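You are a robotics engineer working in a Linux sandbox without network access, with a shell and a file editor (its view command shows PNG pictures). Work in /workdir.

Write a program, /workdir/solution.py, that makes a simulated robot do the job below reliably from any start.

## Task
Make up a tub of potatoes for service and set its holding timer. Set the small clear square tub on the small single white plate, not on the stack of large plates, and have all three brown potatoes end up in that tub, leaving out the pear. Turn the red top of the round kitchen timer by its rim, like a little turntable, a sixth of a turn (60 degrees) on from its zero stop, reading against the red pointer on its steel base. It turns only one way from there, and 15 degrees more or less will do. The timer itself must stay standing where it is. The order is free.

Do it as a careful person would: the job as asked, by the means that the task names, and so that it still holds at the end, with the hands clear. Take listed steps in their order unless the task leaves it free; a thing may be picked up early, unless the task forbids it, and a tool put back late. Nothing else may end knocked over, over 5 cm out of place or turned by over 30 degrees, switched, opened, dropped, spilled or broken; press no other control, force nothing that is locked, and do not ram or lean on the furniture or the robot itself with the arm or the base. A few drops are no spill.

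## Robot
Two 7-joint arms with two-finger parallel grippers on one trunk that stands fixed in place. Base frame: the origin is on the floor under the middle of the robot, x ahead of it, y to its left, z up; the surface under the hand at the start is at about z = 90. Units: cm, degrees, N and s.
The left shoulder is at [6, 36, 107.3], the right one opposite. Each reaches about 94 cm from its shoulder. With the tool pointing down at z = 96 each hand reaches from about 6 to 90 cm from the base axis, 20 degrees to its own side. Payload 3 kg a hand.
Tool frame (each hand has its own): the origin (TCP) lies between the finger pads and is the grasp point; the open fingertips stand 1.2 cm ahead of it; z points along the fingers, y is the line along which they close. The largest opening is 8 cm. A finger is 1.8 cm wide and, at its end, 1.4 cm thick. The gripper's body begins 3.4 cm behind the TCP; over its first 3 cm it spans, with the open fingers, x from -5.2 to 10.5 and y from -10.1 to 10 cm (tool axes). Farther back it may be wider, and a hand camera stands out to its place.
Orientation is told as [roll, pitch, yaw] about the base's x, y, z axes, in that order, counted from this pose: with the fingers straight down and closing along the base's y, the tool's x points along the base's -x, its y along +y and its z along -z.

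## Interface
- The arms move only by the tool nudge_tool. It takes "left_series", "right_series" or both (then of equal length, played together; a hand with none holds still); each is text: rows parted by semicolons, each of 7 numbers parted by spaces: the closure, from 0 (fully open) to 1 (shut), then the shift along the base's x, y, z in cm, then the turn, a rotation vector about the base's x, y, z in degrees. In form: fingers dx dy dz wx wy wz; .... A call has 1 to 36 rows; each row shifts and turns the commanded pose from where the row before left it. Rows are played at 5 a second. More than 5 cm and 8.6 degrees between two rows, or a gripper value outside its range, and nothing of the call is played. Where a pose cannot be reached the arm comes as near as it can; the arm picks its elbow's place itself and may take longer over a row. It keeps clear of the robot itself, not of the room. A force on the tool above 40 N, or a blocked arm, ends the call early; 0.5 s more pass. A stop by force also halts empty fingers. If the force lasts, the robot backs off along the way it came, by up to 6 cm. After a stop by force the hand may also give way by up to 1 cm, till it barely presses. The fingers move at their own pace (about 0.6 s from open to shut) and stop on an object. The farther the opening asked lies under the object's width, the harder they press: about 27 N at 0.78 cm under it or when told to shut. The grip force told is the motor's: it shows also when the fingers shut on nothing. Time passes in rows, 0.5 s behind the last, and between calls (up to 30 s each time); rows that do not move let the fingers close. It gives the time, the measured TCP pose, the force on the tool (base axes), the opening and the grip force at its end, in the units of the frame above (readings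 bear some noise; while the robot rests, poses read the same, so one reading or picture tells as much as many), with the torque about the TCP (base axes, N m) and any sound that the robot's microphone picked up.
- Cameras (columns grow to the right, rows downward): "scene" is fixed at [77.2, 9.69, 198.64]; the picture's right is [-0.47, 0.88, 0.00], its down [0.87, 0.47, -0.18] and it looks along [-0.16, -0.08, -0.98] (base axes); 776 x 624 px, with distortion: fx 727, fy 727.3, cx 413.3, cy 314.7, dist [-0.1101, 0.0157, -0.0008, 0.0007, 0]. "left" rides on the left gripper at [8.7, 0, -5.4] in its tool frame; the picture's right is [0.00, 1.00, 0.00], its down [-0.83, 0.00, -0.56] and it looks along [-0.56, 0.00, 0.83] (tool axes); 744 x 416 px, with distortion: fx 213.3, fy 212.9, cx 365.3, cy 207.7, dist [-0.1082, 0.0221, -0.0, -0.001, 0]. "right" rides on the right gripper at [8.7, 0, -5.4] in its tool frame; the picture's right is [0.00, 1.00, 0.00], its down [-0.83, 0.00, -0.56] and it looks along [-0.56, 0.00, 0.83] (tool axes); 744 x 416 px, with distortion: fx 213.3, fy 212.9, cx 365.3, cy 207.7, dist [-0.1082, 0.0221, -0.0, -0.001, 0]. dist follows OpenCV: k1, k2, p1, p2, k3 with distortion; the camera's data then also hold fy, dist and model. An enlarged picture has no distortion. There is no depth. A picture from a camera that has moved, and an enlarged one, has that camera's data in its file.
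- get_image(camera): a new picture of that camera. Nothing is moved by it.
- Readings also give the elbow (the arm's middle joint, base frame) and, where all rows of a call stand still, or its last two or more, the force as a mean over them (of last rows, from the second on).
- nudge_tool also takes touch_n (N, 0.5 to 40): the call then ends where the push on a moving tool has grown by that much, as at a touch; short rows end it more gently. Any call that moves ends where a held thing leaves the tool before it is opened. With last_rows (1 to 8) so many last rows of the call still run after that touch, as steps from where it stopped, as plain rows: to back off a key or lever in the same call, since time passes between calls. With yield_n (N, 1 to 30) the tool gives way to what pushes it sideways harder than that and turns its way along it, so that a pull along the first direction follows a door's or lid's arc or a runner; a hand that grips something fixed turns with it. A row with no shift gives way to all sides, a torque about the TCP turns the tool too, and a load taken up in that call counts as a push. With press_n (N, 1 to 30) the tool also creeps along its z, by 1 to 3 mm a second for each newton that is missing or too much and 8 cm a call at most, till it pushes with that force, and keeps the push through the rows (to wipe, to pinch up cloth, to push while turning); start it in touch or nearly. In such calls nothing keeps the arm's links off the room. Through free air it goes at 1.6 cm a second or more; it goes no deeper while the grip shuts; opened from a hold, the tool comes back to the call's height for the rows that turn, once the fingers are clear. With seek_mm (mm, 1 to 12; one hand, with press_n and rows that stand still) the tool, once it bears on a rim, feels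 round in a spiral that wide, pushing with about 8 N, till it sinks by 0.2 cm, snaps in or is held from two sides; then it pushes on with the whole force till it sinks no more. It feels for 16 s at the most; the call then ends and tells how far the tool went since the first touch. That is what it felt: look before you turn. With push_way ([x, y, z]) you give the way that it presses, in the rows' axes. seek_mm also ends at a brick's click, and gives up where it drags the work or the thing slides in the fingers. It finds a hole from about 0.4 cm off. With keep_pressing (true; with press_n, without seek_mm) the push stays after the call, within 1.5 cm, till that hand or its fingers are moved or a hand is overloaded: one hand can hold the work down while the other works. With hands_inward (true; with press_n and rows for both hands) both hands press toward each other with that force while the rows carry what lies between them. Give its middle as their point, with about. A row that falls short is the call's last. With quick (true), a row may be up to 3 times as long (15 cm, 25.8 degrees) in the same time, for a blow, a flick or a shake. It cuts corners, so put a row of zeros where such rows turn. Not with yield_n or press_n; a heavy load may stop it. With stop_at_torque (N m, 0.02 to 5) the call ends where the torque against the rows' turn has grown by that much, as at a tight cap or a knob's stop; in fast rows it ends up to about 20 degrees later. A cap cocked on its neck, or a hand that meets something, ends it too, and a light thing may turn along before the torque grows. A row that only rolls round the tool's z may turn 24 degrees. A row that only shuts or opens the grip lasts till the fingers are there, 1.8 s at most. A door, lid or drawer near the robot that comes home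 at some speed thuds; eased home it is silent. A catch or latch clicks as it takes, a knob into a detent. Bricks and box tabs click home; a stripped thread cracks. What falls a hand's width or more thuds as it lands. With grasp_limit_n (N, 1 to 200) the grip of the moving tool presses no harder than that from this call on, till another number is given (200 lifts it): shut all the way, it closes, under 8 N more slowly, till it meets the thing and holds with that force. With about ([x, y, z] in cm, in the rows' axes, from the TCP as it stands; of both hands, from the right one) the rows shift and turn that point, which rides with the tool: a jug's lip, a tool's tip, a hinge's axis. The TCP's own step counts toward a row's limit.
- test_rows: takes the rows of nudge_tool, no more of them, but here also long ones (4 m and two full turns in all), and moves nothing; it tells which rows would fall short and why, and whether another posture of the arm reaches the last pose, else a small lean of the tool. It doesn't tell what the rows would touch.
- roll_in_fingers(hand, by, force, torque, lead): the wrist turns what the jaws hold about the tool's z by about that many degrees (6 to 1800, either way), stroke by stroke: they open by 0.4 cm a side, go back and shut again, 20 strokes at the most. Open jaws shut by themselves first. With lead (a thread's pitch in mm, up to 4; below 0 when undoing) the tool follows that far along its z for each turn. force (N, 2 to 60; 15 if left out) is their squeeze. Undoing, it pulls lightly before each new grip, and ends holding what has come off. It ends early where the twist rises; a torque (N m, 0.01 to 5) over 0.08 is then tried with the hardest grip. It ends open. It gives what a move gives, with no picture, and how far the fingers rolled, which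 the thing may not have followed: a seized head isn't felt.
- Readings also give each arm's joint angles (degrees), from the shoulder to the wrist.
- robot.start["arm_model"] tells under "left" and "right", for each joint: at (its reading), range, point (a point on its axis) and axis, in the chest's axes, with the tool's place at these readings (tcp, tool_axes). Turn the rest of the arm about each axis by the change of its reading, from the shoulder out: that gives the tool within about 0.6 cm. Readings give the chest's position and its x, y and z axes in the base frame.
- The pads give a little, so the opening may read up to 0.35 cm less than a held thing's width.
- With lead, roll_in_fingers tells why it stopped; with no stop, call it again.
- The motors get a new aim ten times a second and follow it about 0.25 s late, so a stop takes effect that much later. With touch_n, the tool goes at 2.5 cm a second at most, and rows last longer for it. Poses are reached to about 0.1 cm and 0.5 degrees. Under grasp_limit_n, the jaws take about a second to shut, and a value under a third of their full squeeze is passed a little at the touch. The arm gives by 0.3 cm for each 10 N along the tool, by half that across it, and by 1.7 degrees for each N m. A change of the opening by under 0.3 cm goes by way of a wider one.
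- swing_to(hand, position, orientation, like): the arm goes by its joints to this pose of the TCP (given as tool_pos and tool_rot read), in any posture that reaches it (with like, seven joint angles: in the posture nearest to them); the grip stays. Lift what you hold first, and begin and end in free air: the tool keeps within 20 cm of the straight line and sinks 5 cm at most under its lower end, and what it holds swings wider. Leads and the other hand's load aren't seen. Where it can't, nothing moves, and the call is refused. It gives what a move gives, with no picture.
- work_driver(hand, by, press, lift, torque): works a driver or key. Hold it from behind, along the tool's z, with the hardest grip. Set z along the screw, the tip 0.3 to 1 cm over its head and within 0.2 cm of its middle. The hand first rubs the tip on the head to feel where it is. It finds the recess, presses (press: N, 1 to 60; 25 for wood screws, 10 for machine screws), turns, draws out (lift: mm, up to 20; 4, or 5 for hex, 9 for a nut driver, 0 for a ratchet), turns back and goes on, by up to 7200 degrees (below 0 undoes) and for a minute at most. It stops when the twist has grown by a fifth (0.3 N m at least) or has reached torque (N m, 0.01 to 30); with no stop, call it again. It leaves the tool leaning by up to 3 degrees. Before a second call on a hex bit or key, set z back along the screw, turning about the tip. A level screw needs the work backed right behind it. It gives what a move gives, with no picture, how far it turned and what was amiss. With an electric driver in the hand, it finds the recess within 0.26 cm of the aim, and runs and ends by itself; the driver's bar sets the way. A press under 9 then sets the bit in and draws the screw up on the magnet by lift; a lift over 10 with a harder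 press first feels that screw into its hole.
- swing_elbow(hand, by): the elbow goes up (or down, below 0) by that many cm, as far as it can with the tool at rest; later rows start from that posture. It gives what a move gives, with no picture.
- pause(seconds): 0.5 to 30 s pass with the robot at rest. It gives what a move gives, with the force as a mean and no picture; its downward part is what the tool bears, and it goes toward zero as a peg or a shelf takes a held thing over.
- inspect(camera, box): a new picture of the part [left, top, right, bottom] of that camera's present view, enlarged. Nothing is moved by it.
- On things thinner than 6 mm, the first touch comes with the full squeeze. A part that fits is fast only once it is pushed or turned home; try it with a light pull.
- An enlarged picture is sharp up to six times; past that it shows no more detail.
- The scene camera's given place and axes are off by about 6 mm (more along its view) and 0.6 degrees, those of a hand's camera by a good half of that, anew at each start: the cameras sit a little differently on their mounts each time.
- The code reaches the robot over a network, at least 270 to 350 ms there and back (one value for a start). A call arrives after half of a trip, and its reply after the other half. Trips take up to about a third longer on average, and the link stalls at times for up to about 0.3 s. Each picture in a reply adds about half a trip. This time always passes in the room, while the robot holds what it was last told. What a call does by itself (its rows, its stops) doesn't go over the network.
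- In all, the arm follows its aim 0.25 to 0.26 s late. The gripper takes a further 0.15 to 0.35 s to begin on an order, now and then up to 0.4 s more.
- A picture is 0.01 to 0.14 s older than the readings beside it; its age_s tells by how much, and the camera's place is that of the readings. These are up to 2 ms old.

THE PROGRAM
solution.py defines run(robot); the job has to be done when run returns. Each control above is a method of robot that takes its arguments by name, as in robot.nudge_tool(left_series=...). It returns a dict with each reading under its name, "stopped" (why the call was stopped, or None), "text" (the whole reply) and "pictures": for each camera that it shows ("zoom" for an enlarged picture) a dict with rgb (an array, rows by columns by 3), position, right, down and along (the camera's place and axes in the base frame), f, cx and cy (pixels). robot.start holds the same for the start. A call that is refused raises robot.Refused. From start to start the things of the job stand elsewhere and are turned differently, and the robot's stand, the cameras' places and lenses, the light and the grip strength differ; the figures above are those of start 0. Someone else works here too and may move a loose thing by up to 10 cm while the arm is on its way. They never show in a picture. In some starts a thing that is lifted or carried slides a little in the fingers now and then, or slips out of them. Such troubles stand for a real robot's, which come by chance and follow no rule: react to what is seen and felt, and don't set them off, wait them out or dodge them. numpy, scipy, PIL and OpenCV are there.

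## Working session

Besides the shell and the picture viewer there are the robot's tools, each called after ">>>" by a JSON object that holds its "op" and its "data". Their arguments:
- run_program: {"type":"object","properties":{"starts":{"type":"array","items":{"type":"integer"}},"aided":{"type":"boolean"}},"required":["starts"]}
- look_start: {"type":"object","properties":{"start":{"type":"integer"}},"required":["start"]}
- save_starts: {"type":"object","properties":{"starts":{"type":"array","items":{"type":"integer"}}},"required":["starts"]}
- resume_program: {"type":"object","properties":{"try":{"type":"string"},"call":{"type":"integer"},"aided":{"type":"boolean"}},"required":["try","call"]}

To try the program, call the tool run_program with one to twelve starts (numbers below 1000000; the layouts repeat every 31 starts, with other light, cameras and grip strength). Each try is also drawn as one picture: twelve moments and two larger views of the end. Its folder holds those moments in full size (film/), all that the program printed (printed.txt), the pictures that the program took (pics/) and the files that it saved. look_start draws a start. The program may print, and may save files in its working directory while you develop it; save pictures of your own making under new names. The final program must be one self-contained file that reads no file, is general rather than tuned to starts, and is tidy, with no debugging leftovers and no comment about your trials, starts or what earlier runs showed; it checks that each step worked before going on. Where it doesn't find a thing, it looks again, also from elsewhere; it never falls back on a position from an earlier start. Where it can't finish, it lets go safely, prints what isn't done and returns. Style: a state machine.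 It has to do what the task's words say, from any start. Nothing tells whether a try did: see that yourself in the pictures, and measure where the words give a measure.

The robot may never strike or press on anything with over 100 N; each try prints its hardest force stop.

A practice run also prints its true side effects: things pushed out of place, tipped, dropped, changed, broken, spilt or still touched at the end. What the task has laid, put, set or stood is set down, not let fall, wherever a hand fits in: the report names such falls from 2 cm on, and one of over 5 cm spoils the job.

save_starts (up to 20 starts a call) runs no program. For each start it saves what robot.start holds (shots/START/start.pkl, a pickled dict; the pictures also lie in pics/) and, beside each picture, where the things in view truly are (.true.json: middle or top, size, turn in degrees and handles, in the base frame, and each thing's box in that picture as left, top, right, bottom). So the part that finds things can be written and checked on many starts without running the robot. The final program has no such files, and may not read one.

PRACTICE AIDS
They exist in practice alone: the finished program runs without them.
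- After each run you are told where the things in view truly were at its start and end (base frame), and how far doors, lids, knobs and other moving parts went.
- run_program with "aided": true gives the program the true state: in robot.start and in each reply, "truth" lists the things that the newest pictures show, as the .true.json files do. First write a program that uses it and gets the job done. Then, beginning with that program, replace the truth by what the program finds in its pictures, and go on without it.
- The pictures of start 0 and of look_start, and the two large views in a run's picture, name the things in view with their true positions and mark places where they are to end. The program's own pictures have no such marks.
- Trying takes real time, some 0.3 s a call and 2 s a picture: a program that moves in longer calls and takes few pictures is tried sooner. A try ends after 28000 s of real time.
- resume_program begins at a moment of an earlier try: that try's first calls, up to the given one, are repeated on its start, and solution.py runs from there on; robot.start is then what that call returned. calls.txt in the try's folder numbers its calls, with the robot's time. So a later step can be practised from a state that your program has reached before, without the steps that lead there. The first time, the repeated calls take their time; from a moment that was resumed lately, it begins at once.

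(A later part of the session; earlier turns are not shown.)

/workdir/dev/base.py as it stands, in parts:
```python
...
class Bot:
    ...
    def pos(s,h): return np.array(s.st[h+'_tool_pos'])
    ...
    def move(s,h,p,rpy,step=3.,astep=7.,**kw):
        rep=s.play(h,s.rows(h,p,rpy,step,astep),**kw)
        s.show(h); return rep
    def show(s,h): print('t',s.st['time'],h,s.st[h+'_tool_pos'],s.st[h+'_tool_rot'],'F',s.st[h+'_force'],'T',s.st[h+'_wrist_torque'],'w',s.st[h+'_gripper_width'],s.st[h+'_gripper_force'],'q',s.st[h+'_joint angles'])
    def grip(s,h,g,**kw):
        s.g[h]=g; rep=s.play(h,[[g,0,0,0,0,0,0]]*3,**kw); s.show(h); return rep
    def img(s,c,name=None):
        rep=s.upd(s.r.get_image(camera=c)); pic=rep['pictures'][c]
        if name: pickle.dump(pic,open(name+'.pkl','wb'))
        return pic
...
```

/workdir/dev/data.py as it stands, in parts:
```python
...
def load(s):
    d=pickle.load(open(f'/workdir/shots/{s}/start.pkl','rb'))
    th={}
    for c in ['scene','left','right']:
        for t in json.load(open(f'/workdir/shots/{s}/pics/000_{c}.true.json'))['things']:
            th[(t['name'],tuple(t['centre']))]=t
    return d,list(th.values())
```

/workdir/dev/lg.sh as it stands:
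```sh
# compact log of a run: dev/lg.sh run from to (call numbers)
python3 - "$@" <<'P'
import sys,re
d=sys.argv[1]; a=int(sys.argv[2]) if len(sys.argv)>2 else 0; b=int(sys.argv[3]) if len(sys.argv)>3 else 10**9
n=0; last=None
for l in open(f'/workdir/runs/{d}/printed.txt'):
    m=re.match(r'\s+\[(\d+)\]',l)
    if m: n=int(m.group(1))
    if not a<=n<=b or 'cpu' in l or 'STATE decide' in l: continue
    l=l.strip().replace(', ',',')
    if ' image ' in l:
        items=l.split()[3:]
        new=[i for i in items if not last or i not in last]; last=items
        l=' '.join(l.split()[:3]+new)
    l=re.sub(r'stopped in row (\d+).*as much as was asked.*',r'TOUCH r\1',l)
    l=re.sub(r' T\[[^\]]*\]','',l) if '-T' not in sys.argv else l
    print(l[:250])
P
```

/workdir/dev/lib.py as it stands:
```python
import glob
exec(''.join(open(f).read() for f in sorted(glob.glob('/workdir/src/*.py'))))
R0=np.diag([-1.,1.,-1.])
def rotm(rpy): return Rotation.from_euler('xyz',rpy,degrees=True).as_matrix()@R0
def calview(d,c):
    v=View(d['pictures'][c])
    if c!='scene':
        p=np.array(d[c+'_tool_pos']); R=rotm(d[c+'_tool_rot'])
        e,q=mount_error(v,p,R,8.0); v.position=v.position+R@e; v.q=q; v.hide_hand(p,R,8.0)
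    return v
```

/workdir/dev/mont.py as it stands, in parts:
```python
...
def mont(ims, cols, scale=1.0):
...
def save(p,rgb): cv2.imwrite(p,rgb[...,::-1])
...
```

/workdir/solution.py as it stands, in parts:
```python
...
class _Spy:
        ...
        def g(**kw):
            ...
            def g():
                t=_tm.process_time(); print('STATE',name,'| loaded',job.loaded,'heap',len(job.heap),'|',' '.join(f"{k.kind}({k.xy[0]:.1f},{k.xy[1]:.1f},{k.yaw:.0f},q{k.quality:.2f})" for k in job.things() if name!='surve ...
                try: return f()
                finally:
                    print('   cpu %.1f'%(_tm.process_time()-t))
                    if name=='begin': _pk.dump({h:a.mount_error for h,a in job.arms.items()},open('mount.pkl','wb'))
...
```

View /workdir/runs/010_start3122/film.png

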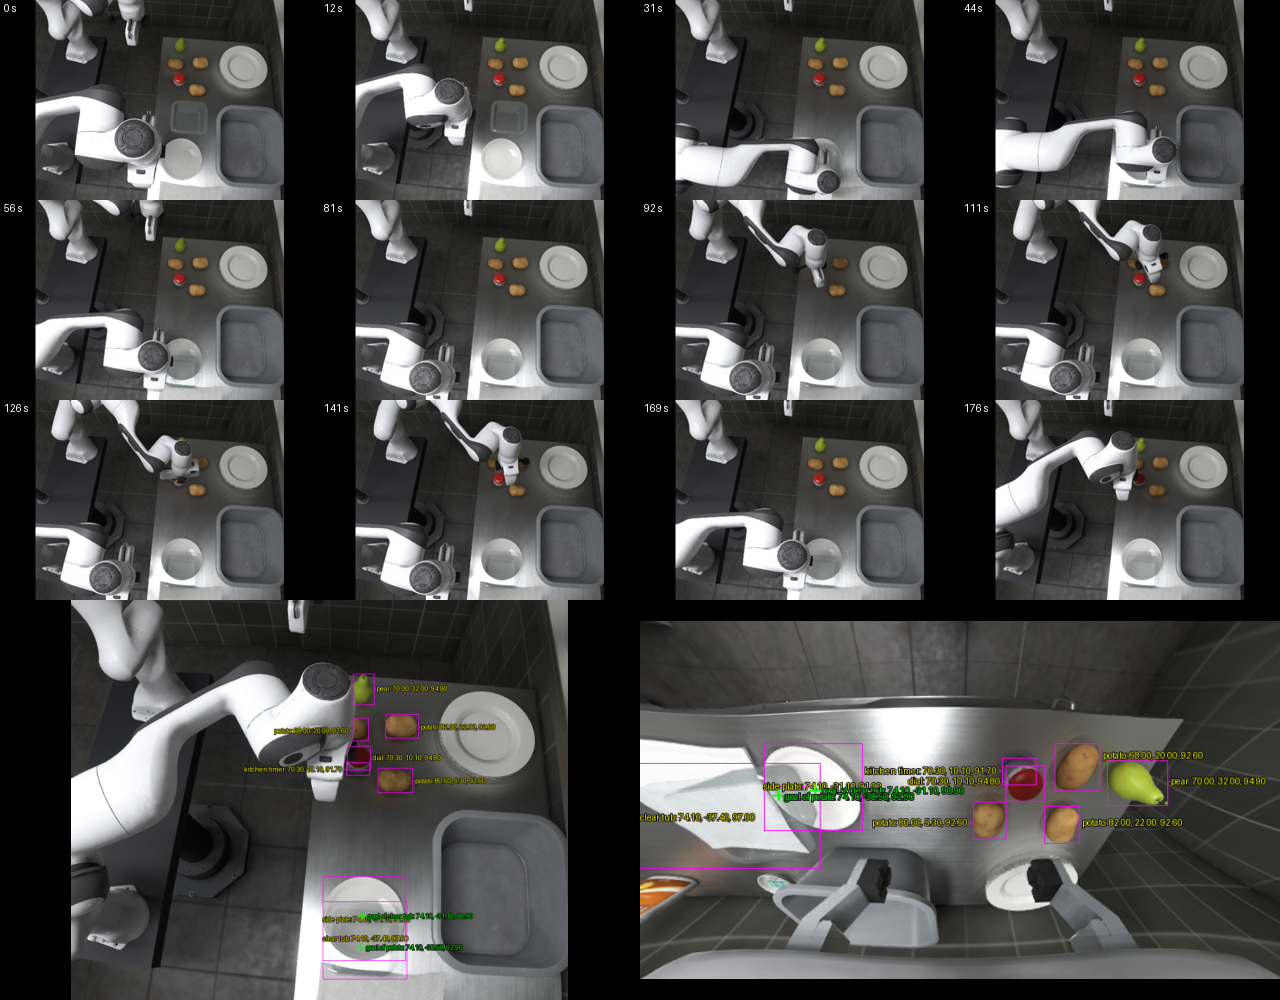

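```bash
cd /workdir && ls runs/010_start3122 runs/010_start3122/pics runs/010_start3122/film | head -90; grep -h "\[1[1-5]\]" runs/010_start31*/printed.txt | grep -v "\] image" | cut -c1-220; cat dev/imgs.py dev/mont.py
```

```text
runs/010_start3122:
calls.txt
film
film.png
img003.pkl
img004.pkl
img007.pkl
img013.pkl
img020.pkl
img024.pkl
img025.pkl
img028.pkl
img029.pkl
img032.pkl
img033.pkl
img034.pkl
img037.pkl
img038.pkl
img041.pkl
img042.pkl
img045.pkl
img046.pkl
img049.pkl
img050.pkl
img053.pkl
img054.pkl
img057.pkl
img065.pkl
img066.pkl
img070.pkl
img071.pkl
img075.pkl
img076.pkl
img079.pkl
img080.pkl
img081.pkl
mount.pkl
pics
printed.txt
solution.py

runs/010_start3122/film:
00_0s.png
01_12s.png
02_31s.png
03_44s.png
04_56s.png
05_81s.png
06_92s.png
07_111s.png
08_126s.png
09_141s.png
10_169s.png
11_176s.png

runs/010_start3122/pics:
000_left.json
000_left.png
000_right.json
000_right.png
000_scene.json
000_scene.png
003_left.json
003_left.png
005_right.json
005_right.png
009_right.json
009_right.png
018_right.json
018_right.png
026_right.json
026_right.png
032_left.json
032_left.png
033_right.json
033_right.png
037_left.json
037_left.png
038_right.json
038_right.png
042_left.json
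042_left.png
043_right.json
043_right.png
044_scene.json
044_scene.png
048_left.json
048_left.png
049_zoom.json
049_zoom.png
   [11] t26.2 l [61.33, 7.78, 97.96] [-5.1, 0.0, -2.7] F[-0.5, -0.2, -0.4] T[0.02, 0.0, -0.01] w5.49 q9,18,18 {'touch_n': 4.0}  
   [12] t28.4 l [61.36, 7.76, 97.99] [-4.7, 0.0, -2.7] F[-0.1, 1.2, -0.4] T[0.26, 0.01, -0.04] w0.29 q9,18,18 {'grasp_limit_n': 200}  
   [13] t33.3 l [63.76, -14.15, 101.44] [-5.1, 0.0, 0.0] F[0.5, -0.1, -2.9] T[0.24, 0.0, 0.0] w0.29 q29,44,18   
   [15] t36.6 l [63.73, -14.05, 99.1] [-5.2, 0.1, 0.1] F[0.7, 0.8, -1.5] T[0.22, 0.0, 0.04] w0.29 q29,44,18 {'touch_n': 3.0} stopped in row 8 (left hand): the force on the tool changed by as much as was asked; the comman
   [11] t26.3 r [70.93, -13.36, 97.92] [4.8, 0.0, -0.7] F[-0.5, 1.4, 1.0] T[-0.14, -0.03, -0.01] w0.28 q11,29,8 {'grasp_limit_n': 200}  
   [12] t30.9 r [68.88, -32.58, 101.48] [5.1, 0.2, -0.2] F[0.5, 0.3, -3.2] T[-0.24, 0.02, 0.03] w0.28 q-2,17,4   
   [14] t34.0 r [68.88, -32.63, 99.04] [5.1, 0.3, -0.2] F[0.5, -0.5, -2.3] T[-0.17, -0.02, 0.0] w0.28 q-2,19,4 {'touch_n': 3.0} stopped in row 8 (right hand): the force on the tool changed by as much as was asked; the co
   [15] t35.8 r [68.8, -32.57, 99.06] [5.1, -0.2, 0.1] F[0.4, -0.5, 0.3] T[-0.01, -0.04, -0.02] w4.96 q-2,18,4   
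   [11] t26.9 r [71.16, -13.41, 97.94] [4.9, 0.0, -0.8] F[-0.2, -0.2, -0.3] T[0.0, -0.01, -0.01] w0.03 q13,29,6 {'grasp_limit_n': 200}  
   [12] t28.2 l [53.97, 40.04, 117.94] [0.0, 0.0, 0.0] F[-0.5, 0.8, 0.3] T[0.03, 0.03, 0.01] w7.99 q-2,-14,-3   
   [13] t30.3 r [71.15, -13.41, 97.93] [4.8, 0.0, -0.8] F[-0.1, 0.1, -1.3] T[0.0, 0.01, 0.0] w7.98 q13,29,6   
   [14] t32.2 r [71.13, -13.41, 107.94] [4.8, 0.0, -0.8] F[0.7, -0.5, -0.2] T[0.01, 0.02, -0.02] w7.98 q13,24,6   
   [15] t34.8 r [57.0, -19.99, 119.8] [0.2, 0.1, 0.0] F[-0.2, -0.6, -1.1] T[-0.01, -0.01, 0.01] w7.98 q12,-5,5   
   [11] t26.9 r [76.2, -13.47, 97.85] [4.7, 0.1, 0.0] F[0.3, 0.4, 0.4] T[-0.22, -0.03, -0.03] w0.29 q10,39,10 {'grasp_limit_n': 200}  
   [12] t31.4 r [74.27, -32.66, 101.41] [4.8, 0.1, 0.0] F[-0.2, -0.1, -2.5] T[-0.22, -0.05, -0.01] w0.29 q-4,27,6   
   [14] t34.5 r [74.32, -32.61, 99.02] [4.8, 0.0, 0.1] F[-0.9, 0.1, -2.4] T[-0.14, -0.02, 0.02] w0.29 q-4,28,6 {'touch_n': 3.0} stopped in row 8 (right hand): the force on the tool changed by as much as was asked; the co
   [15] t36.4 r [74.32, -32.6, 99.04] [4.9, -0.1, 0.2] F[0.2, 0.7, -0.2] T[-0.02, 0.08, 0.01] w4.96 q-4,28,6   
   [11] t24.5 r [76.06, -14.23, 104.83] [4.9, 0.1, 0.3] F[0.4, 0.1, -1.2] T[-0.02, 0.02, 0.0] w5.48 q12,35,6   
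   [12] t25.9 r [76.08, -14.28, 108.06] [4.9, 0.1, 0.3] F[0.8, -0.3, -0.4] T[0.02, -0.01, 0.03] w5.48 q12,35,6   
   [13] t27.6 r [76.08, -14.28, 108.05] [4.9, 0.1, 0.3] F[-0.1, 0.0, 0.0] T[-0.04, -0.01, 0.02] w8.0 q12,35,6   
   [14] t30.3 r [57.03, -20.03, 120.03] [0.2, -0.2, 0.2] F[0.0, 0.6, -0.2] T[-0.01, 0.0, -0.04] w8.0 q11,-5,6   
   [15] t32.8 l [57.01, 21.96, 120.03] [0.1, 0.0, 0.0] F[-0.5, 0.0, 0.2] T[-0.01, 0.01, -0.01] w8.0 q9,-6,6   
   [11] t26.5 r [75.99, -18.64, 97.92] [4.6, 0.0, 0.1] F[-0.3, -1.6, 0.3] T[-0.25, -0.02, -0.01] w0.31 q6,36,9 {'grasp_limit_n': 200}  
   [12] t31.0 r [74.15, -37.7, 101.42] [5.1, 0.1, -0.1] F[0.5, 0.7, 0.6] T[0.14, 0.15, 0.04] w0.63 q-7,26,6   
   [14] t33.1 r [74.13, -37.69, 101.31] [4.8, 0.1, -0.1] F[-0.3, -0.3, -1.4] T[0.01, 0.0, -0.04] w0.6 q-7,26,6 {'touch_n': 3.0} stopped in row 3 (right hand): the force on the tool changed by as much as was asked; the co
   [15] t35.4 r [74.13, -37.72, 101.39] [5.0, 0.1, 0.0] F[-0.8, 0.3, -0.4] T[-0.02, 0.01, -0.02] w5.0 q-7,26,6   
import pickle,glob,re,os
import numpy as np
import lib
def pose_of(pic):
    """tool pose (tcp, axes) from a hand picture"""
    C=np.array([[0,1,0],[-0.826,0,-0.5635],[-0.5635,0,0.826]])  # rows: right, down, along in tool axes
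    W=np.array([pic['right'],pic['down'],pic['along']])
    axes=W.T@C
    u,_,vt=np.linalg.svd(axes); axes=u@vt
    return np.array(pic['position'])-axes@np.array([8.7,0,-5.4]),axes
_open={}
def openings(run):
    if run not in _open:
        o={}; cur={'l':8.0,'r':8.0}
        for l in open(f'/workdir/runs/{run}/printed.txt'):
            m=re.match(r'\s+\[(\d+)\] t\S+ ([lr]) .* w([\d.]+)',l)
            if m: cur[m.group(2)]=float(m.group(3))
            m=re.match(r'\s+\[(\d+)\] image ([lr])',l)
            if m: o[int(m.group(1))]=cur[m.group(2)]
        _open[run]=o
    return _open[run]
def get(run,n):
    r=pickle.load(open(f'/workdir/runs/{run}/img{n:03d}.pkl','rb'))
    cam=list(r['pictures'])[0]; pic=r['pictures'][cam]
    if cam in('zoom','scene'): return cam,pic,r.get('truth')
    mount=pickle.load(open(f'/workdir/runs/{run}/mount.pkl','rb'))[cam]
    tcp,axes=pose_of(pic)
    v=lib.View(pic,axes@mount); v.hide_hand(tcp,axes,openings(run)[n]); v.tcp=tcp; v.axes=axes; v.opening=openings(run)[n]
    return cam,v,r.get('truth')
def named(truth,name): return [t for t in truth if t['name']==name]
def ortho(v,xy,z,half=14,step=0.07,img=None):
    g=lib.Grid.around(xy,half,step)
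    im=v.sample(lib.at_height(g.xy,z),v.rgb if img is None else img)[0]
    return np.ascontiguousarray(np.clip(im,0,255).astype(np.uint8)),g
import pickle, cv2, numpy as np, sys
def mont(ims, cols, scale=1.0):
    ims=[cv2.resize(i,None,fx=scale,fy=scale,interpolation=cv2.INTER_AREA if scale<1 else cv2.INTER_CUBIC) for i in ims]
    h=max(i.shape[0] for i in ims); w=max(i.shape[1] for i in ims)
    rows=(len(ims)+cols-1)//cols
    out=np.zeros((rows*h,cols*w,3),np.uint8)
    for k,i in enumerate(ims):
        if i.ndim==2: i=np.dstack([i]*3)
        out[k//cols*h:k//cols*h+i.shape[0],k%cols*w:k%cols*w+i.shape[1]]=i
    return out
def save(p,rgb): cv2.imwrite(p,rgb[...,::-1])
if __name__=='__main__':
    for n,ss in enumerate([range(0,12),range(12,24),range(24,31)]):
        ims=[]
        for s in ss:
            d=pickle.load(open(f'shots/{s}/start.pkl','rb'))
            im=d['pictures']['scene']['rgb'].copy()
            cv2.putText(im,str(s),(10,40),0,1.3,(255,255,0),3)
            ims.append(im)
        save(f'view/scene{n}.png',mont(ims,4,0.6))
```

```bash
cd /workdir && python3 - <<'E'
import sys; sys.path.insert(0,'dev')
import pickle
from mont import *
def raw(run,n):
    r=pickle.load(open(f'runs/{run}/img{n:03d}.pkl','rb')); return list(r['pictures'].values())[0]['rgb']
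save('view/a.png',mont([raw('010_start3122',13),raw('010_start3122',20),raw('010_start3106',13),raw('010_start3122',29)],2,1.0))
E
bash dev/lg.sh 010_start3116 0 30; bash dev/lg.sh 010_start3103 0 24
```

```text
STATE begin | loaded 0 heap 0 |
STATE survey | loaded 0 heap 0 |
[1] t3.0 r [57.04,-19.91,120.0] [0.1,0.1,-0.1] F[0.7,-0.1,0.4] w7.99 q13,-5,4
[2] t4.5 l [56.99,21.97,119.99] [0.0,0.1,-0.1] F[0.1,-0.5,-0.2] w8.0 q10,-6,6
[3] image left
[4] image right
STATE check_tub | loaded 0 heap 0 | plate(73.8,-26.3,0,q0.90) tub(75.8,-7.2,0,q0.92) timer(71.2,6.2,-154,q0.96) potato(68.1,24.7,171,q0.96) potato(76.5,15.9,161,q0.93) potato(81.5,26.7,-174,q0.91) pear(69.6,36.4,-146,q0.62)
STATE grasp_tub | loaded 0 heap 0 | plate(73.8,-26.3,0,q0.90) tub(75.8,-7.2,0,q0.92) timer(71.2,6.2,-154,q0.96) potato(68.1,24.7,171,q0.96) potato(76.5,15.9,161,q0.93) potato(81.5,26.7,-174,q0.91) pear(69.6,36.4,-146,q0.62)
[5] t11.5 l [53.96,39.96,117.97] [-0.1,0.0,-0.1] F[0.1,-1.3,-0.4] w8.0 q1,-15,-6
[6] t14.4 r [76.05,-8.52,109.16] [0.0,0.1,0.0] F[0.5,0.3,0.3] w7.99 q18,43,5
[7] image right
[8] t17.0 r [76.05,-8.53,109.18] [0.0,0.0,-0.1] F[0.9,-0.8,-1.0] w5.48 q18,43,5
[9] t18.7 r [76.0,-14.43,107.03] [5.0,0.1,0.3] F[1.1,-0.9,0.2] w5.48 q12,35,6
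[10] t22.8 r [76.06,-13.87,100.87] [5.0,0.1,0.4] F[0.9,1.3,0.3] w5.48 q12,37,6 {'touch_n': 4.0} TOUCH r16
[11] t24.5 r [76.06,-14.23,104.83] [4.9,0.1,0.3] F[0.4,0.1,-1.2] w5.48 q12,35,6
Setback: the hand met something on its way down
STATE recover | loaded 0 heap 0 | plate(73.8,-26.3,0,q0.90) tub(76.0,-7.1,0,q0.85) timer(71.2,6.2,-154,q0.96) potato(68.1,24.7,171,q0.96) potato(76.5,15.9,161,q0.93) potato(81.5,26.7,-174,q0.91) pear(69.6,36.4,-146,q0.62)
[12] t25.9 r [76.08,-14.28,108.06] [4.9,0.1,0.3] F[0.8,-0.3,-0.4] w5.48 q12,35,6
[13] t27.6 r [76.08,-14.28,108.05] [4.9,0.1,0.3] F[-0.1,0.0,0.0] w8.0 q12,35,6
STATE survey | loaded 0 heap 0 | plate(73.8,-26.3,0,q0.90) tub(76.0,-7.1,0,q0.85)
[14] t30.3 r [57.03,-20.03,120.03] [0.2,-0.2,0.2] F[0.0,0.6,-0.2] w8.0 q11,-5,6
[15] t32.8 l [57.01,21.96,120.03] [0.1,0.0,0.0] F[-0.5,0.0,0.2] w8.0 q9,-6,6
[16] image left
[17] image right
STATE check_tub | loaded 0 heap 0 | plate(73.8,-26.3,0,q0.90) tub(66.7,-4.9,-1,q0.91) timer(71.9,6.1,111,q0.94) potato(68.1,24.7,171,q0.96) potato(81.4,26.7,-172,q0.94) potato(76.5,15.9,162,q0.92) pear(69.6,36.4,-146,q0.64)
[18] t37.4 l [54.01,39.86,117.93] [-0.1,0.0,-0.1] F[-0.2,-0.3,0.0] w8.0 q1,-14,-5
[19] t40.3 r [71.06,-4.9,107.93] [0.0,7.9,-0.1] F[0.3,0.4,0.7] w8.0 q19,41,10
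[20] image right
STATE survey | loaded 0 heap 0 | plate(73.8,-26.3,0,q0.90) tub(67.0,-4.7,-1,q0.77)
[21] t44.1 r [57.01,-20.1,119.94] [0.1,-0.3,0.2] F[-0.5,-0.2,-0.3] w8.0 q10,-5,7
[22] t46.6 l [56.99,21.92,119.94] [0.1,0.0,0.0] F[0.8,0.3,-0.3] w8.0 q9,-6,6
[23] image left
[24] image right
STATE grasp_tub | loaded 0 heap 0 | plate(73.8,-26.3,0,q0.90) tub(67.0,-4.7,-1,q0.77) timer(71.9,6.1,111,q0.94) potato(68.1,24.7,171,q0.97) potato(76.6,15.9,162,q0.92) potato(81.5,26.7,-173,q0.90) pear(69.6,36.4,-146,q0.62)
[25] t51.7 l [53.98,39.92,117.93] [-0.1,0.0,-0.1] F[-0.3,0.7,0.3] w8.0 q1,-14,-5
[26] t54.8 r [71.37,-4.73,107.94] [0.1,7.8,-0.1] F[-0.5,-0.9,-0.2] w8.0 q19,42,10
[27] image right
[28] t57.5 r [71.36,-4.75,107.97] [0.2,7.8,-0.1] F[0.0,-0.6,-0.8] w5.5 q19,42,10
[29] t59.4 r [66.82,-12.1,107.08] [5.1,-0.1,-0.4] F[-0.5,0.4,0.1] w5.5 q12,18,10
[30] t64.7 r [66.81,-11.27,97.99] [5.0,0.0,-0.4] F[0.5,-0.3,-0.3] w5.5 q12,23,10 {'touch_n': 4.0}
STATE begin | loaded 0 heap 0 |
STATE survey | loaded 0 heap 0 |
[1] t2.5 r [57.08,-19.95,120.04] [0.0,0.1,0.0] F[-0.6,-0.2,-1.0] w7.99 q14,-5,3
[2] t4.6 l [56.98,22.06,119.94] [0.1,0.0,0.0] F[-0.5,0.4,0.1] w7.99 q6,-6,8
[3] image left
[4] image right
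STATE check_tub | loaded 0 heap 0 | plate(69.1,-26.1,0,q0.81) tub(71.2,-7.0,-0,q0.96) timer(59.2,8.0,113,q0.94) potato(64.8,25.3,171,q0.97) potato(75.0,14.4,-175,q0.97) potato(76.1,27.1,-172,q0.94) pear(64.2,36.7,-140,q0.72)
STATE grasp_tub | loaded 0 heap 0 | plate(69.1,-26.1,0,q0.81) tub(71.2,-7.0,-0,q0.96) timer(59.2,8.0,113,q0.94) potato(64.8,25.3,171,q0.97) potato(75.0,14.4,-175,q0.97) potato(76.1,27.1,-172,q0.94) pear(64.2,36.7,-140,q0.72)
[5] t11.8 l [54.01,40.05,117.9] [-0.1,0.0,-0.1] F[0.6,0.1,-0.6] w7.99 q-2,-14,-3
[6] t14.7 r [74.89,-6.93,109.0] [-0.1,0.1,0.0] F[-0.3,-0.1,-1.1] w7.99 q20,41,5
[7] image right
[8] t17.6 r [74.89,-6.94,109.04] [0.0,0.0,0.0] F[0.2,0.1,0.1] w5.5 q20,41,5
[9] t19.5 r [71.05,-14.18,107.0] [4.9,0.0,-0.8] F[0.0,-0.1,0.0] w5.5 q13,24,6
[10] t24.8 r [71.16,-13.4,97.95] [4.8,0.1,-0.8] F[0.1,0.5,0.4] w5.5 q13,29,6 {'touch_n': 4.0}
[11] t26.9 r [71.16,-13.41,97.94] [4.9,0.0,-0.8] F[-0.2,-0.2,-0.3] w0.03 q13,29,6 {'grasp_limit_n': 200}
Setback: the fingers missed the tub's wall
STATE recover | loaded 0 heap 0 | plate(69.1,-26.1,0,q0.81) tub(71.2,-6.9,-1,q0.81) timer(59.2,8.0,113,q0.94) potato(64.8,25.3,171,q0.97) potato(75.0,14.4,-175,q0.97) potato(76.1,27.1,-172,q0.94) pear(64.2,36.7,-140,q0.72)
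[12] t28.2 l [53.97,40.04,117.94] [0.0,0.0,0.0] F[-0.5,0.8,0.3] w7.99 q-2,-14,-3
[13] t30.3 r [71.15,-13.41,97.93] [4.8,0.0,-0.8] F[-0.1,0.1,-1.3] w7.98 q13,29,6
[14] t32.2 r [71.13,-13.41,107.94] [4.8,0.0,-0.8] F[0.7,-0.5,-0.2] w7.98 q13,24,6
STATE survey | loaded 0 heap 0 | plate(69.1,-26.1,0,q0.81) tub(71.2,-6.9,-1,q0.81)
[15] t34.8 r [57.0,-19.99,119.8] [0.2,0.1,0.0] F[-0.2,-0.6,-1.1] w7.98 q12,-5,5
[16] t37.3 l [57.05,21.93,120.0] [0.1,0.0,0.0] F[-0.5,-0.5,-0.5] w7.99 q6,-6,9
[17] image left
[18] image right
STATE check_tub | loaded 0 heap 0 | plate(69.1,-26.1,0,q0.81) tub(74.6,0.7,-1,q0.84) timer(59.2,8.0,112,q0.95) potato(64.8,25.3,171,q0.97) potato(75.0,14.5,-175,q0.97) potato(76.1,27.1,-172,q0.94) pear(64.3,36.7,-140,q0.71)
[19] t42.2 r [53.93,-39.98,117.88] [0.2,0.1,0.0] F[0.2,0.0,0.2] w7.98 q3,-15,-7
[20] t45.3 l [73.48,3.04,109.03] [0.1,0.0,0.0] F[-0.9,0.2,-0.2] w7.99 q20,43,12
[21] image left
STATE survey | loaded 0 heap 0 | plate(69.1,-26.1,0,q0.81) tub(74.6,0.7,-1,q0.77)
[22] t49.6 l [56.93,21.99,119.97] [-0.1,-0.1,-0.1] F[-0.2,0.1,0.1] w7.99 q6,-6,9
[23] t52.1 r [56.96,-20.01,119.86] [0.1,0.2,0.0] F[0.7,-1.1,0.3] w7.98 q11,-5,6
[24] image left
```

View /workdir/view/a.png

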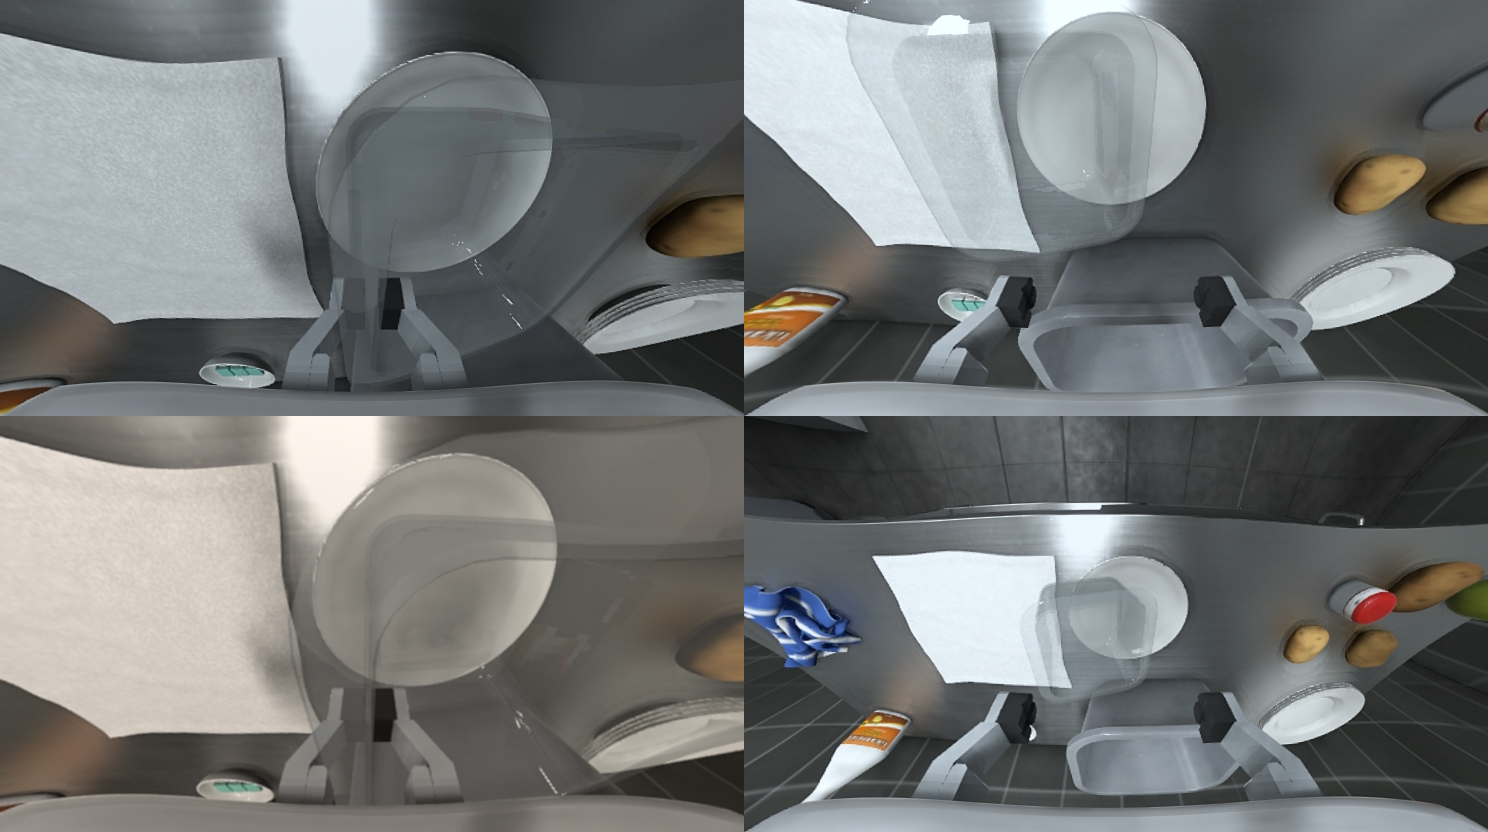

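```bash
cd /workdir && head -30 runs/010_start3122/calls.txt | cut -c1-330; grep -E "\[(1[5-9])\]" runs/010_start3122/printed.txt | cut -c1-150; cat dev/base.py | head -60
```

```text
1 2.5 s nudge_tool
2 4.8 s nudge_tool
3 5.1 s get_image
4 5.7 s get_image
5 11.8 s nudge_tool
6 14.7 s nudge_tool
7 15.0 s get_image
8 17.2 s nudge_tool
9 19.1 s nudge_tool
10 24.4 s nudge_tool
11 26.5 s nudge_tool
12 31.0 s nudge_tool
13 31.3 s get_image
14 33.1 s nudge_tool
15 35.4 s nudge_tool
16 37.2 s nudge_tool
17 38.3 s nudge_tool
18 40.0 s nudge_tool
19 41.6 s nudge_tool
20 42.0 s get_image
21 44.2 s nudge_tool
22 47.0 s nudge_tool
23 49.5 s nudge_tool
24 49.8 s get_image
25 50.4 s get_image
26 56.1 s nudge_tool
27 58.5 s nudge_tool
28 58.9 s get_image
29 59.6 s get_image
30 67.0 s nudge_tool
   [15] t35.4 r [74.13, -37.72, 101.39] [5.0, 0.1, 0.0] F[-0.8, 0.3, -0.4] T[-0.02, 0.01, -0.02] w5.0 q-7,26,6   
   [16] t37.2 r [73.99, -38.13, 106.17] [5.0, 0.1, -0.1] F[-0.5, -0.7, -0.5] T[0.03, 0.06, 0.0] w5.0 q-8,24,6   
   [17] t38.3 r [74.1, -38.07, 107.98] [5.0, 0.1, 0.0] F[0.8, -1.0, 0.4] T[-0.02, 0.04, 0.0] w4.96 q-8,24,6   
   [18] t40.0 r [74.1, -38.08, 108.02] [5.0, 0.1, 0.0] F[0.1, 0.2, 0.2] T[0.03, 0.0, 0.0] w8.0 q-8,24,6   
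   [19] t41.6 r [77.43, -31.12, 110.17] [0.4, -0.3, 0.3] F[0.4, 0.1, -0.2] T[0.01, 0.01, -0.01] w8.0 q-0,31,6   
import pickle
import numpy as np, cv2
from scipy.spatial.transform import Rotation as Rot
R0=np.diag([-1.,1.,-1.])
def rotm(rpy): return Rot.from_euler('xyz',rpy,degrees=True).as_matrix()@R0
def project(pic,P):
    d=np.atleast_2d(P)-pic['position']
    z=d@pic['along']; x=d@pic['right']/z; y=d@pic['down']/z
    k=pic.get('dist')
    if k is not None:
        r2=x*x+y*y; g=1+k[0]*r2+k[1]*r2*r2+k[4]*r2**3
        x,y=x*g+2*k[2]*x*y+k[3]*(r2+2*x*x), y*g+k[2]*(r2+2*y*y)+2*k[3]*x*y
    return np.c_[pic['f']*x+pic['cx'],pic.get('fy',pic['f'])*y+pic['cy']]
class Bot:
    def __init__(s,robot):
        s.r=robot; s.st=dict(robot.start); s.g={'left':0.,'right':0.}; s.n=0
        s.truth={}
        s.upd(robot.start)
    def upd(s,rep):
        s.st.update(rep); s.last=rep
        return rep
    def pos(s,h): return np.array(s.st[h+'_tool_pos'])
    def R(s,h): return rotm(s.st[h+'_tool_rot'])
    def rows(s,h,p,rpy,step=3.,astep=7.):
        d=np.array(p)-s.pos(h); w=Rot.from_matrix(rotm(rpy)@s.R(h).T).as_rotvec(degrees=True)
        n=int(max(1,np.ceil(np.linalg.norm(d)/step),np.ceil(np.linalg.norm(w)/astep)))
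        return [[s.g[h],*(d/n),*(w/n)]]*n
    def play(s,h,rows,**kw):
        for i in range(0,len(rows),36):
            rep=s.upd(s.r.nudge_tool(**{h+'_series':';'.join(' '.join('%.4f'%v for v in r) for r in rows[i:i+36])},**kw))
            if rep['stopped']: print('STOP',rep['stopped']); break
        return rep
    def move(s,h,p,rpy,step=3.,astep=7.,**kw):
        rep=s.play(h,s.rows(h,p,rpy,step,astep),**kw)
        s.show(h); return rep
    def show(s,h): print('t',s.st['time'],h,s.st[h+'_tool_pos'],s.st[h+'_tool_rot'],'F',s.st[h+'_force'],'T',s.st[h+'_wrist_torque'],'w',s.st[h+'_gripper_width'],s.st[h+'_gripper_force'],'q',s.st[h+'_joint angles'])
    def grip(s,h,g,**kw):
        s.g[h]=g; rep=s.play(h,[[g,0,0,0,0,0,0]]*3,**kw); s.show(h); return rep
    def img(s,c,name=None):
        rep=s.upd(s.r.get_image(camera=c)); pic=rep['pictures'][c]
        if name: pickle.dump(pic,open(name+'.pkl','wb'))
        return pic
    def zoom(s,c,pic,P,half,name=None):
        u=project(pic,P)[0]
        H,W=pic['rgb'].shape[:2]
        box=[int(max(0,u[0]-half)),int(max(0,u[1]-half)),int(min(W,u[0]+half)),int(min(H,u[1]+half))]
        rep=s.upd(s.r.inspect(camera=c,box=box)); z=rep['pictures']['zoom']
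        if name: pickle.dump(z,open(name+'.pkl','wb'))
        return z
    def find(s,name): return [t for t in s.r.start['truth'] if t['name']==name]
def ortho(pic,c,half,z,res=.05):
    a=np.arange(-half,half,res)
    X,Y=np.meshgrid(c[0]+a,c[1]+a,indexing='ij')
    u=project(pic,np.c_[X.ravel(),Y.ravel(),np.full(X.size,z)]).astype(np.float32).reshape(*X.shape,2)
    return cv2.remap(pic['rgb'],u[...,0],u[...,1],cv2.INTER_LINEAR)
```

```bash
cd /workdir && cp solution.py dev/v2_dbg.py && cat dev/base.py > solution.py && cat >> solution.py <<'E'

def run(robot):
    b=Bot(robot); h='right'
    def tr():
        b.img('right')
        print('    ',[t for t in b.last['truth'] if t['name']=='clear tub'])
    b.g[h]=1.0
    b.show(h); tr()
    b.move(h,[76,-18.64,101.4],[5,0,0],step=1.5); tr()
    for y in (-23,-28,-33,-37.7):
        b.move(h,[74.1,y,101.4],[5,0,0],step=1.5); tr()
    b.move(h,[74.1,-37.7,97.5],[5,0,0],step=0.5,touch_n=3); tr()
    b.grip(h,1-5/8); tr()
    p=b.pos(h)
    b.move(h,p+[0,-0.4,5],[5,0,0],step=1.5); tr()
    b.move(h,p+[0,-0.4,8],[5,0,0],step=1.5); tr()
    b.move(h,[77.4,-31.1,110.2],[0,0,0]); tr()
E
```

```text
(no output)
```

>>> {"op": "resume_program", "data": {"try": "010_start3122", "call": 11, "aided": true}}

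```text
start 3122: the program ran to its end; ended at 48 s after 21 calls; force stops 0; side effects: none; picture: runs/011_start3122/film.png
truly, at the start (base frame, cm): clear tub middle [76.0, -12.0, 95.0], turned 180.0 degrees; side plate middle [74.0, -31.0, 91.0], turned 180.0 degrees; potato middle [80.6, 5.3, 92.6], turned -176.0 degrees; potato middle [68.0, 20.0, 92.6], turned 180.0 degrees; potato middle [82.0, 22.0, 92.6], turned 180.0 degrees; dial middle [70.4, 10.2, 94.8], turned to 0.0 degrees (shut 0.0, open 355.0); kitchen timer middle [70.4, 10.2, 91.7], turned 103.0 degrees; pear middle [70.0, 32.0, 94.9], turned 180.0 degrees
truly, at the end (base frame, cm): clear tub middle [74.0, -42.1, 96.9], turned -177.0 degrees; side plate middle [74.1, -31.1, 91.0], turned -179.0 degrees; potato middle [80.6, 5.3, 92.6], turned -176.0 degrees; potato middle [68.0, 20.0, 92.6], turned 180.0 degrees; potato middle [82.0, 22.0, 92.6], turned 180.0 degrees; dial middle [70.4, 10.2, 94.8], turned to 0.0 degrees (shut 0.0, open 355.0); pear middle [70.0, 32.0, 94.9], turned 180.0 degrees; washing up bowl middle [104.0, -24.0, 97.5], turned -90.0 degrees; drying cloth middle [78.9, -58.1, 90.3]; kitchen timer middle [70.4, 10.2, 91.7], turned 103.0 degrees
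truly, parts that move: dial turns from 0 (shut) to 355 (open) degrees: 0 at the start, 0 to 0 on the way, 0 at the end

t 32.1 right [74.2, -28.07, 101.46] [5.4, 0.0, 0.2] F [0.1, 1.1, 0.5] T [0.15, -0.04, -0.01] w 0.75 20.9 q [-1.2, 27.0, 7.9, 89.7, 2.1, 62.9, 4.7]
     [{'name': 'clear tub', 'centre': [74.2, -22.1, 96.5], 'size': [17.6, 16.2, 10.0], 'yaw': -180.0, 'tilt': 8, 'foot_top_z': [90.4, 102.6]}]
t 34.3 right [74.07, -32.99, 101.26] [5.0, -0.2, -0.3] F [0.8, 0.6, 0.9] T [0.2, 0.04, -0.02] w 0.73 21.1 q [-4.1, 26.2, 6.6, 91.2, 2.3, 62.5, 1.0]
     [{'name': 'clear tub', 'centre': [74.1, -26.5, 97.2], 'size': [17.6, 16.2, 10.0], 'yaw': 179.0, 'tilt': 2, 'foot_top_z': [91.9, 102.5]}]
t 36.5 right [74.23, -37.69, 101.47] [4.8, 0.3, 0.0] F [-0.4, 0.9, 0.5] T [0.11, -0.01, 0.09] w 0.87 21.0 q [-7.0, 26.7, 5.4, 89.7, 2.6, 64.1, -3.3]
     [{'name': 'clear tub', 'centre': [74.2, -31.7, 96.5], 'size': [17.6, 16.2, 10.0], 'yaw': -180.0, 'tilt': 8, 'foot_top_z': [90.3, 102.6]}]
STOP stopped in row 2 (right hand): the force on the tool changed by as much as was asked; the commanded pose now lies on the row's line, as far along as the tool got
t 38.4 right [74.13, -37.71, 101.38] [5.0, 0.2, 0.0] F [-0.2, -0.5, 0.1] T [0.17, 0.02, 0.07] w 0.78 21.3 q [-7.1, 26.6, 5.4, 90.1, 2.8, 63.9, -3.5]
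     [{'name': 'clear tub', 'centre': [74.2, -31.7, 96.4], 'size': [17.6, 16.2, 10.0], 'yaw': 180.0, 'tilt': 8, 'foot_top_z': [90.3, 102.6]}]
t 40.8 right [74.12, -37.71, 101.38] [4.9, 0.2, -0.1] F [0.0, -0.5, -0.9] T [-0.01, 0.01, -0.01] w 4.98 0.0 q [-7.1, 26.5, 5.4, 90.1, 2.8, 63.9, -3.4]
     [{'name': 'clear tub', 'centre': [74.1, -33.0, 96.3], 'size': [17.6, 16.2, 10.0], 'yaw': 180.0, 'tilt': 7, 'foot_top_z': [90.4, 102.2]}]
t 42.9 right [74.06, -38.33, 106.3] [5.0, -0.1, 0.4] F [1.2, -0.1, -0.8] T [0.03, 0.04, -0.03] w 5.01 0.3 q [-7.6, 24.3, 5.4, 86.3, 3.0, 69.7, -4.1]
     [{'name': 'clear tub', 'centre': [73.7, -36.0, 98.0], 'size': [17.6, 16.2, 10.0], 'yaw': -176.0, 'tilt': 30, 'foot_top_z': [89.6, 106.4]}]
t 44.8 right [74.19, -37.82, 109.36] [5.0, -0.1, -0.2] F [0.0, 0.2, 0.6] T [-0.01, -0.01, 0.0] w 4.99 0.0 q [-7.2, 23.8, 5.4, 82.7, 2.9, 73.7, -2.8]
     [{'name': 'clear tub', 'centre': [74.0, -42.1, 96.9], 'size': [17.6, 16.2, 10.0], 'yaw': -177.0, 'tilt': 16, 'foot_top_z': [89.8, 103.9]}]
t 47.0 right [77.45, -31.22, 110.2] [-0.4, 0.4, 0.1] F [0.9, 0.5, 0.0] T [0.01, 0.02, -0.02] w 4.99 0.1 q [0.1, 31.9, 5.5, 68.7, -3.3, 80.0, 5.4]
     [{'name': 'clear tub', 'centre': [74.0, -42.1, 96.9], 'size': [17.6, 16.2, 10.0], 'yaw': -177.0, 'tilt': 15, 'foot_top_z': [89.8, 103.9]}]
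```

```bash
cd /workdir && cut -c1-230 runs/011_start3122/printed.txt | head -12; ls runs/011_start3122/pics | head -40 | tr '\n' ' '
```

```text
t 25.6 right [75.99, -18.59, 97.87] [4.4, 0.0, 0.1] F [-0.2, -1.0, -0.2] T [-0.25, -0.06, -0.04] w 0.29 21.2 q [6.2, 35.6, 9.0, 81.6, -1.0, 62.2, 13.8]
     [{'name': 'clear tub', 'centre': [76.0, -12.1, 95.1], 'size': [17.6, 16.2, 10.0], 'yaw': -180.0, 'tilt': 1, 'foot_top_z': [90.0, 100.2]}]
t 27.7 right [75.97, -18.56, 101.44] [5.9, -0.1, -0.4] F [0.5, -0.4, -3.2] T [-0.2, -0.01, -0.03] w 0.26 21.2 q [5.5, 33.5, 9.5, 79.9, 0.5, 65.5, 13.6]
     [{'name': 'clear tub', 'centre': [76.0, -12.0, 98.8], 'size': [17.6, 16.2, 10.0], 'yaw': 180.0, 'tilt': 2, 'foot_top_z': [93.5, 104.2]}]
t 29.8 right [74.17, -22.87, 101.41] [4.7, 0.1, 0.1] F [0.2, 0.4, -2.6] T [-0.24, -0.02, -0.02] w 0.26 21.3 q [2.7, 28.5, 8.8, 87.6, 0.6, 63.4, 10.0]
     [{'name': 'clear tub', 'centre': [74.2, -16.4, 98.6], 'size': [17.6, 16.2, 10.0], 'yaw': -180.0, 'tilt': 1, 'foot_top_z': [93.5, 103.8]}]
t 32.1 right [74.2, -28.07, 101.46] [5.4, 0.0, 0.2] F [0.1, 1.1, 0.5] T [0.15, -0.04, -0.01] w 0.75 20.9 q [-1.2, 27.0, 7.9, 89.7, 2.1, 62.9, 4.7]
     [{'name': 'clear tub', 'centre': [74.2, -22.1, 96.5], 'size': [17.6, 16.2, 10.0], 'yaw': -180.0, 'tilt': 8, 'foot_top_z': [90.4, 102.6]}]
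t 34.3 right [74.07, -32.99, 101.26] [5.0, -0.2, -0.3] F [0.8, 0.6, 0.9] T [0.2, 0.04, -0.02] w 0.73 21.1 q [-4.1, 26.2, 6.6, 91.2, 2.3, 62.5, 1.0]
     [{'name': 'clear tub', 'centre': [74.1, -26.5, 97.2], 'size': [17.6, 16.2, 10.0], 'yaw': 179.0, 'tilt': 2, 'foot_top_z': [91.9, 102.5]}]
t 36.5 right [74.23, -37.69, 101.47] [4.8, 0.3, 0.0] F [-0.4, 0.9, 0.5] T [0.11, -0.01, 0.09] w 0.87 21.0 q [-7.0, 26.7, 5.4, 89.7, 2.6, 64.1, -3.3]
     [{'name': 'clear tub', 'centre': [74.2, -31.7, 96.5], 'size': [17.6, 16.2, 10.0], 'yaw': -180.0, 'tilt': 8, 'foot_top_z': [90.3, 102.6]}]
017_right.json 017_right.png 019_right.json 019_right.png 022_right.json 022_right.png 024_right.json 024_right.png 026_right.json 026_right.png 029_right.json 029_right.png 031_right.json 031_right.png 033_right.json 033_right.png 036_right.json 036_right.png 038_right.json 038_right.png 040_right.json 040_right.png 
```

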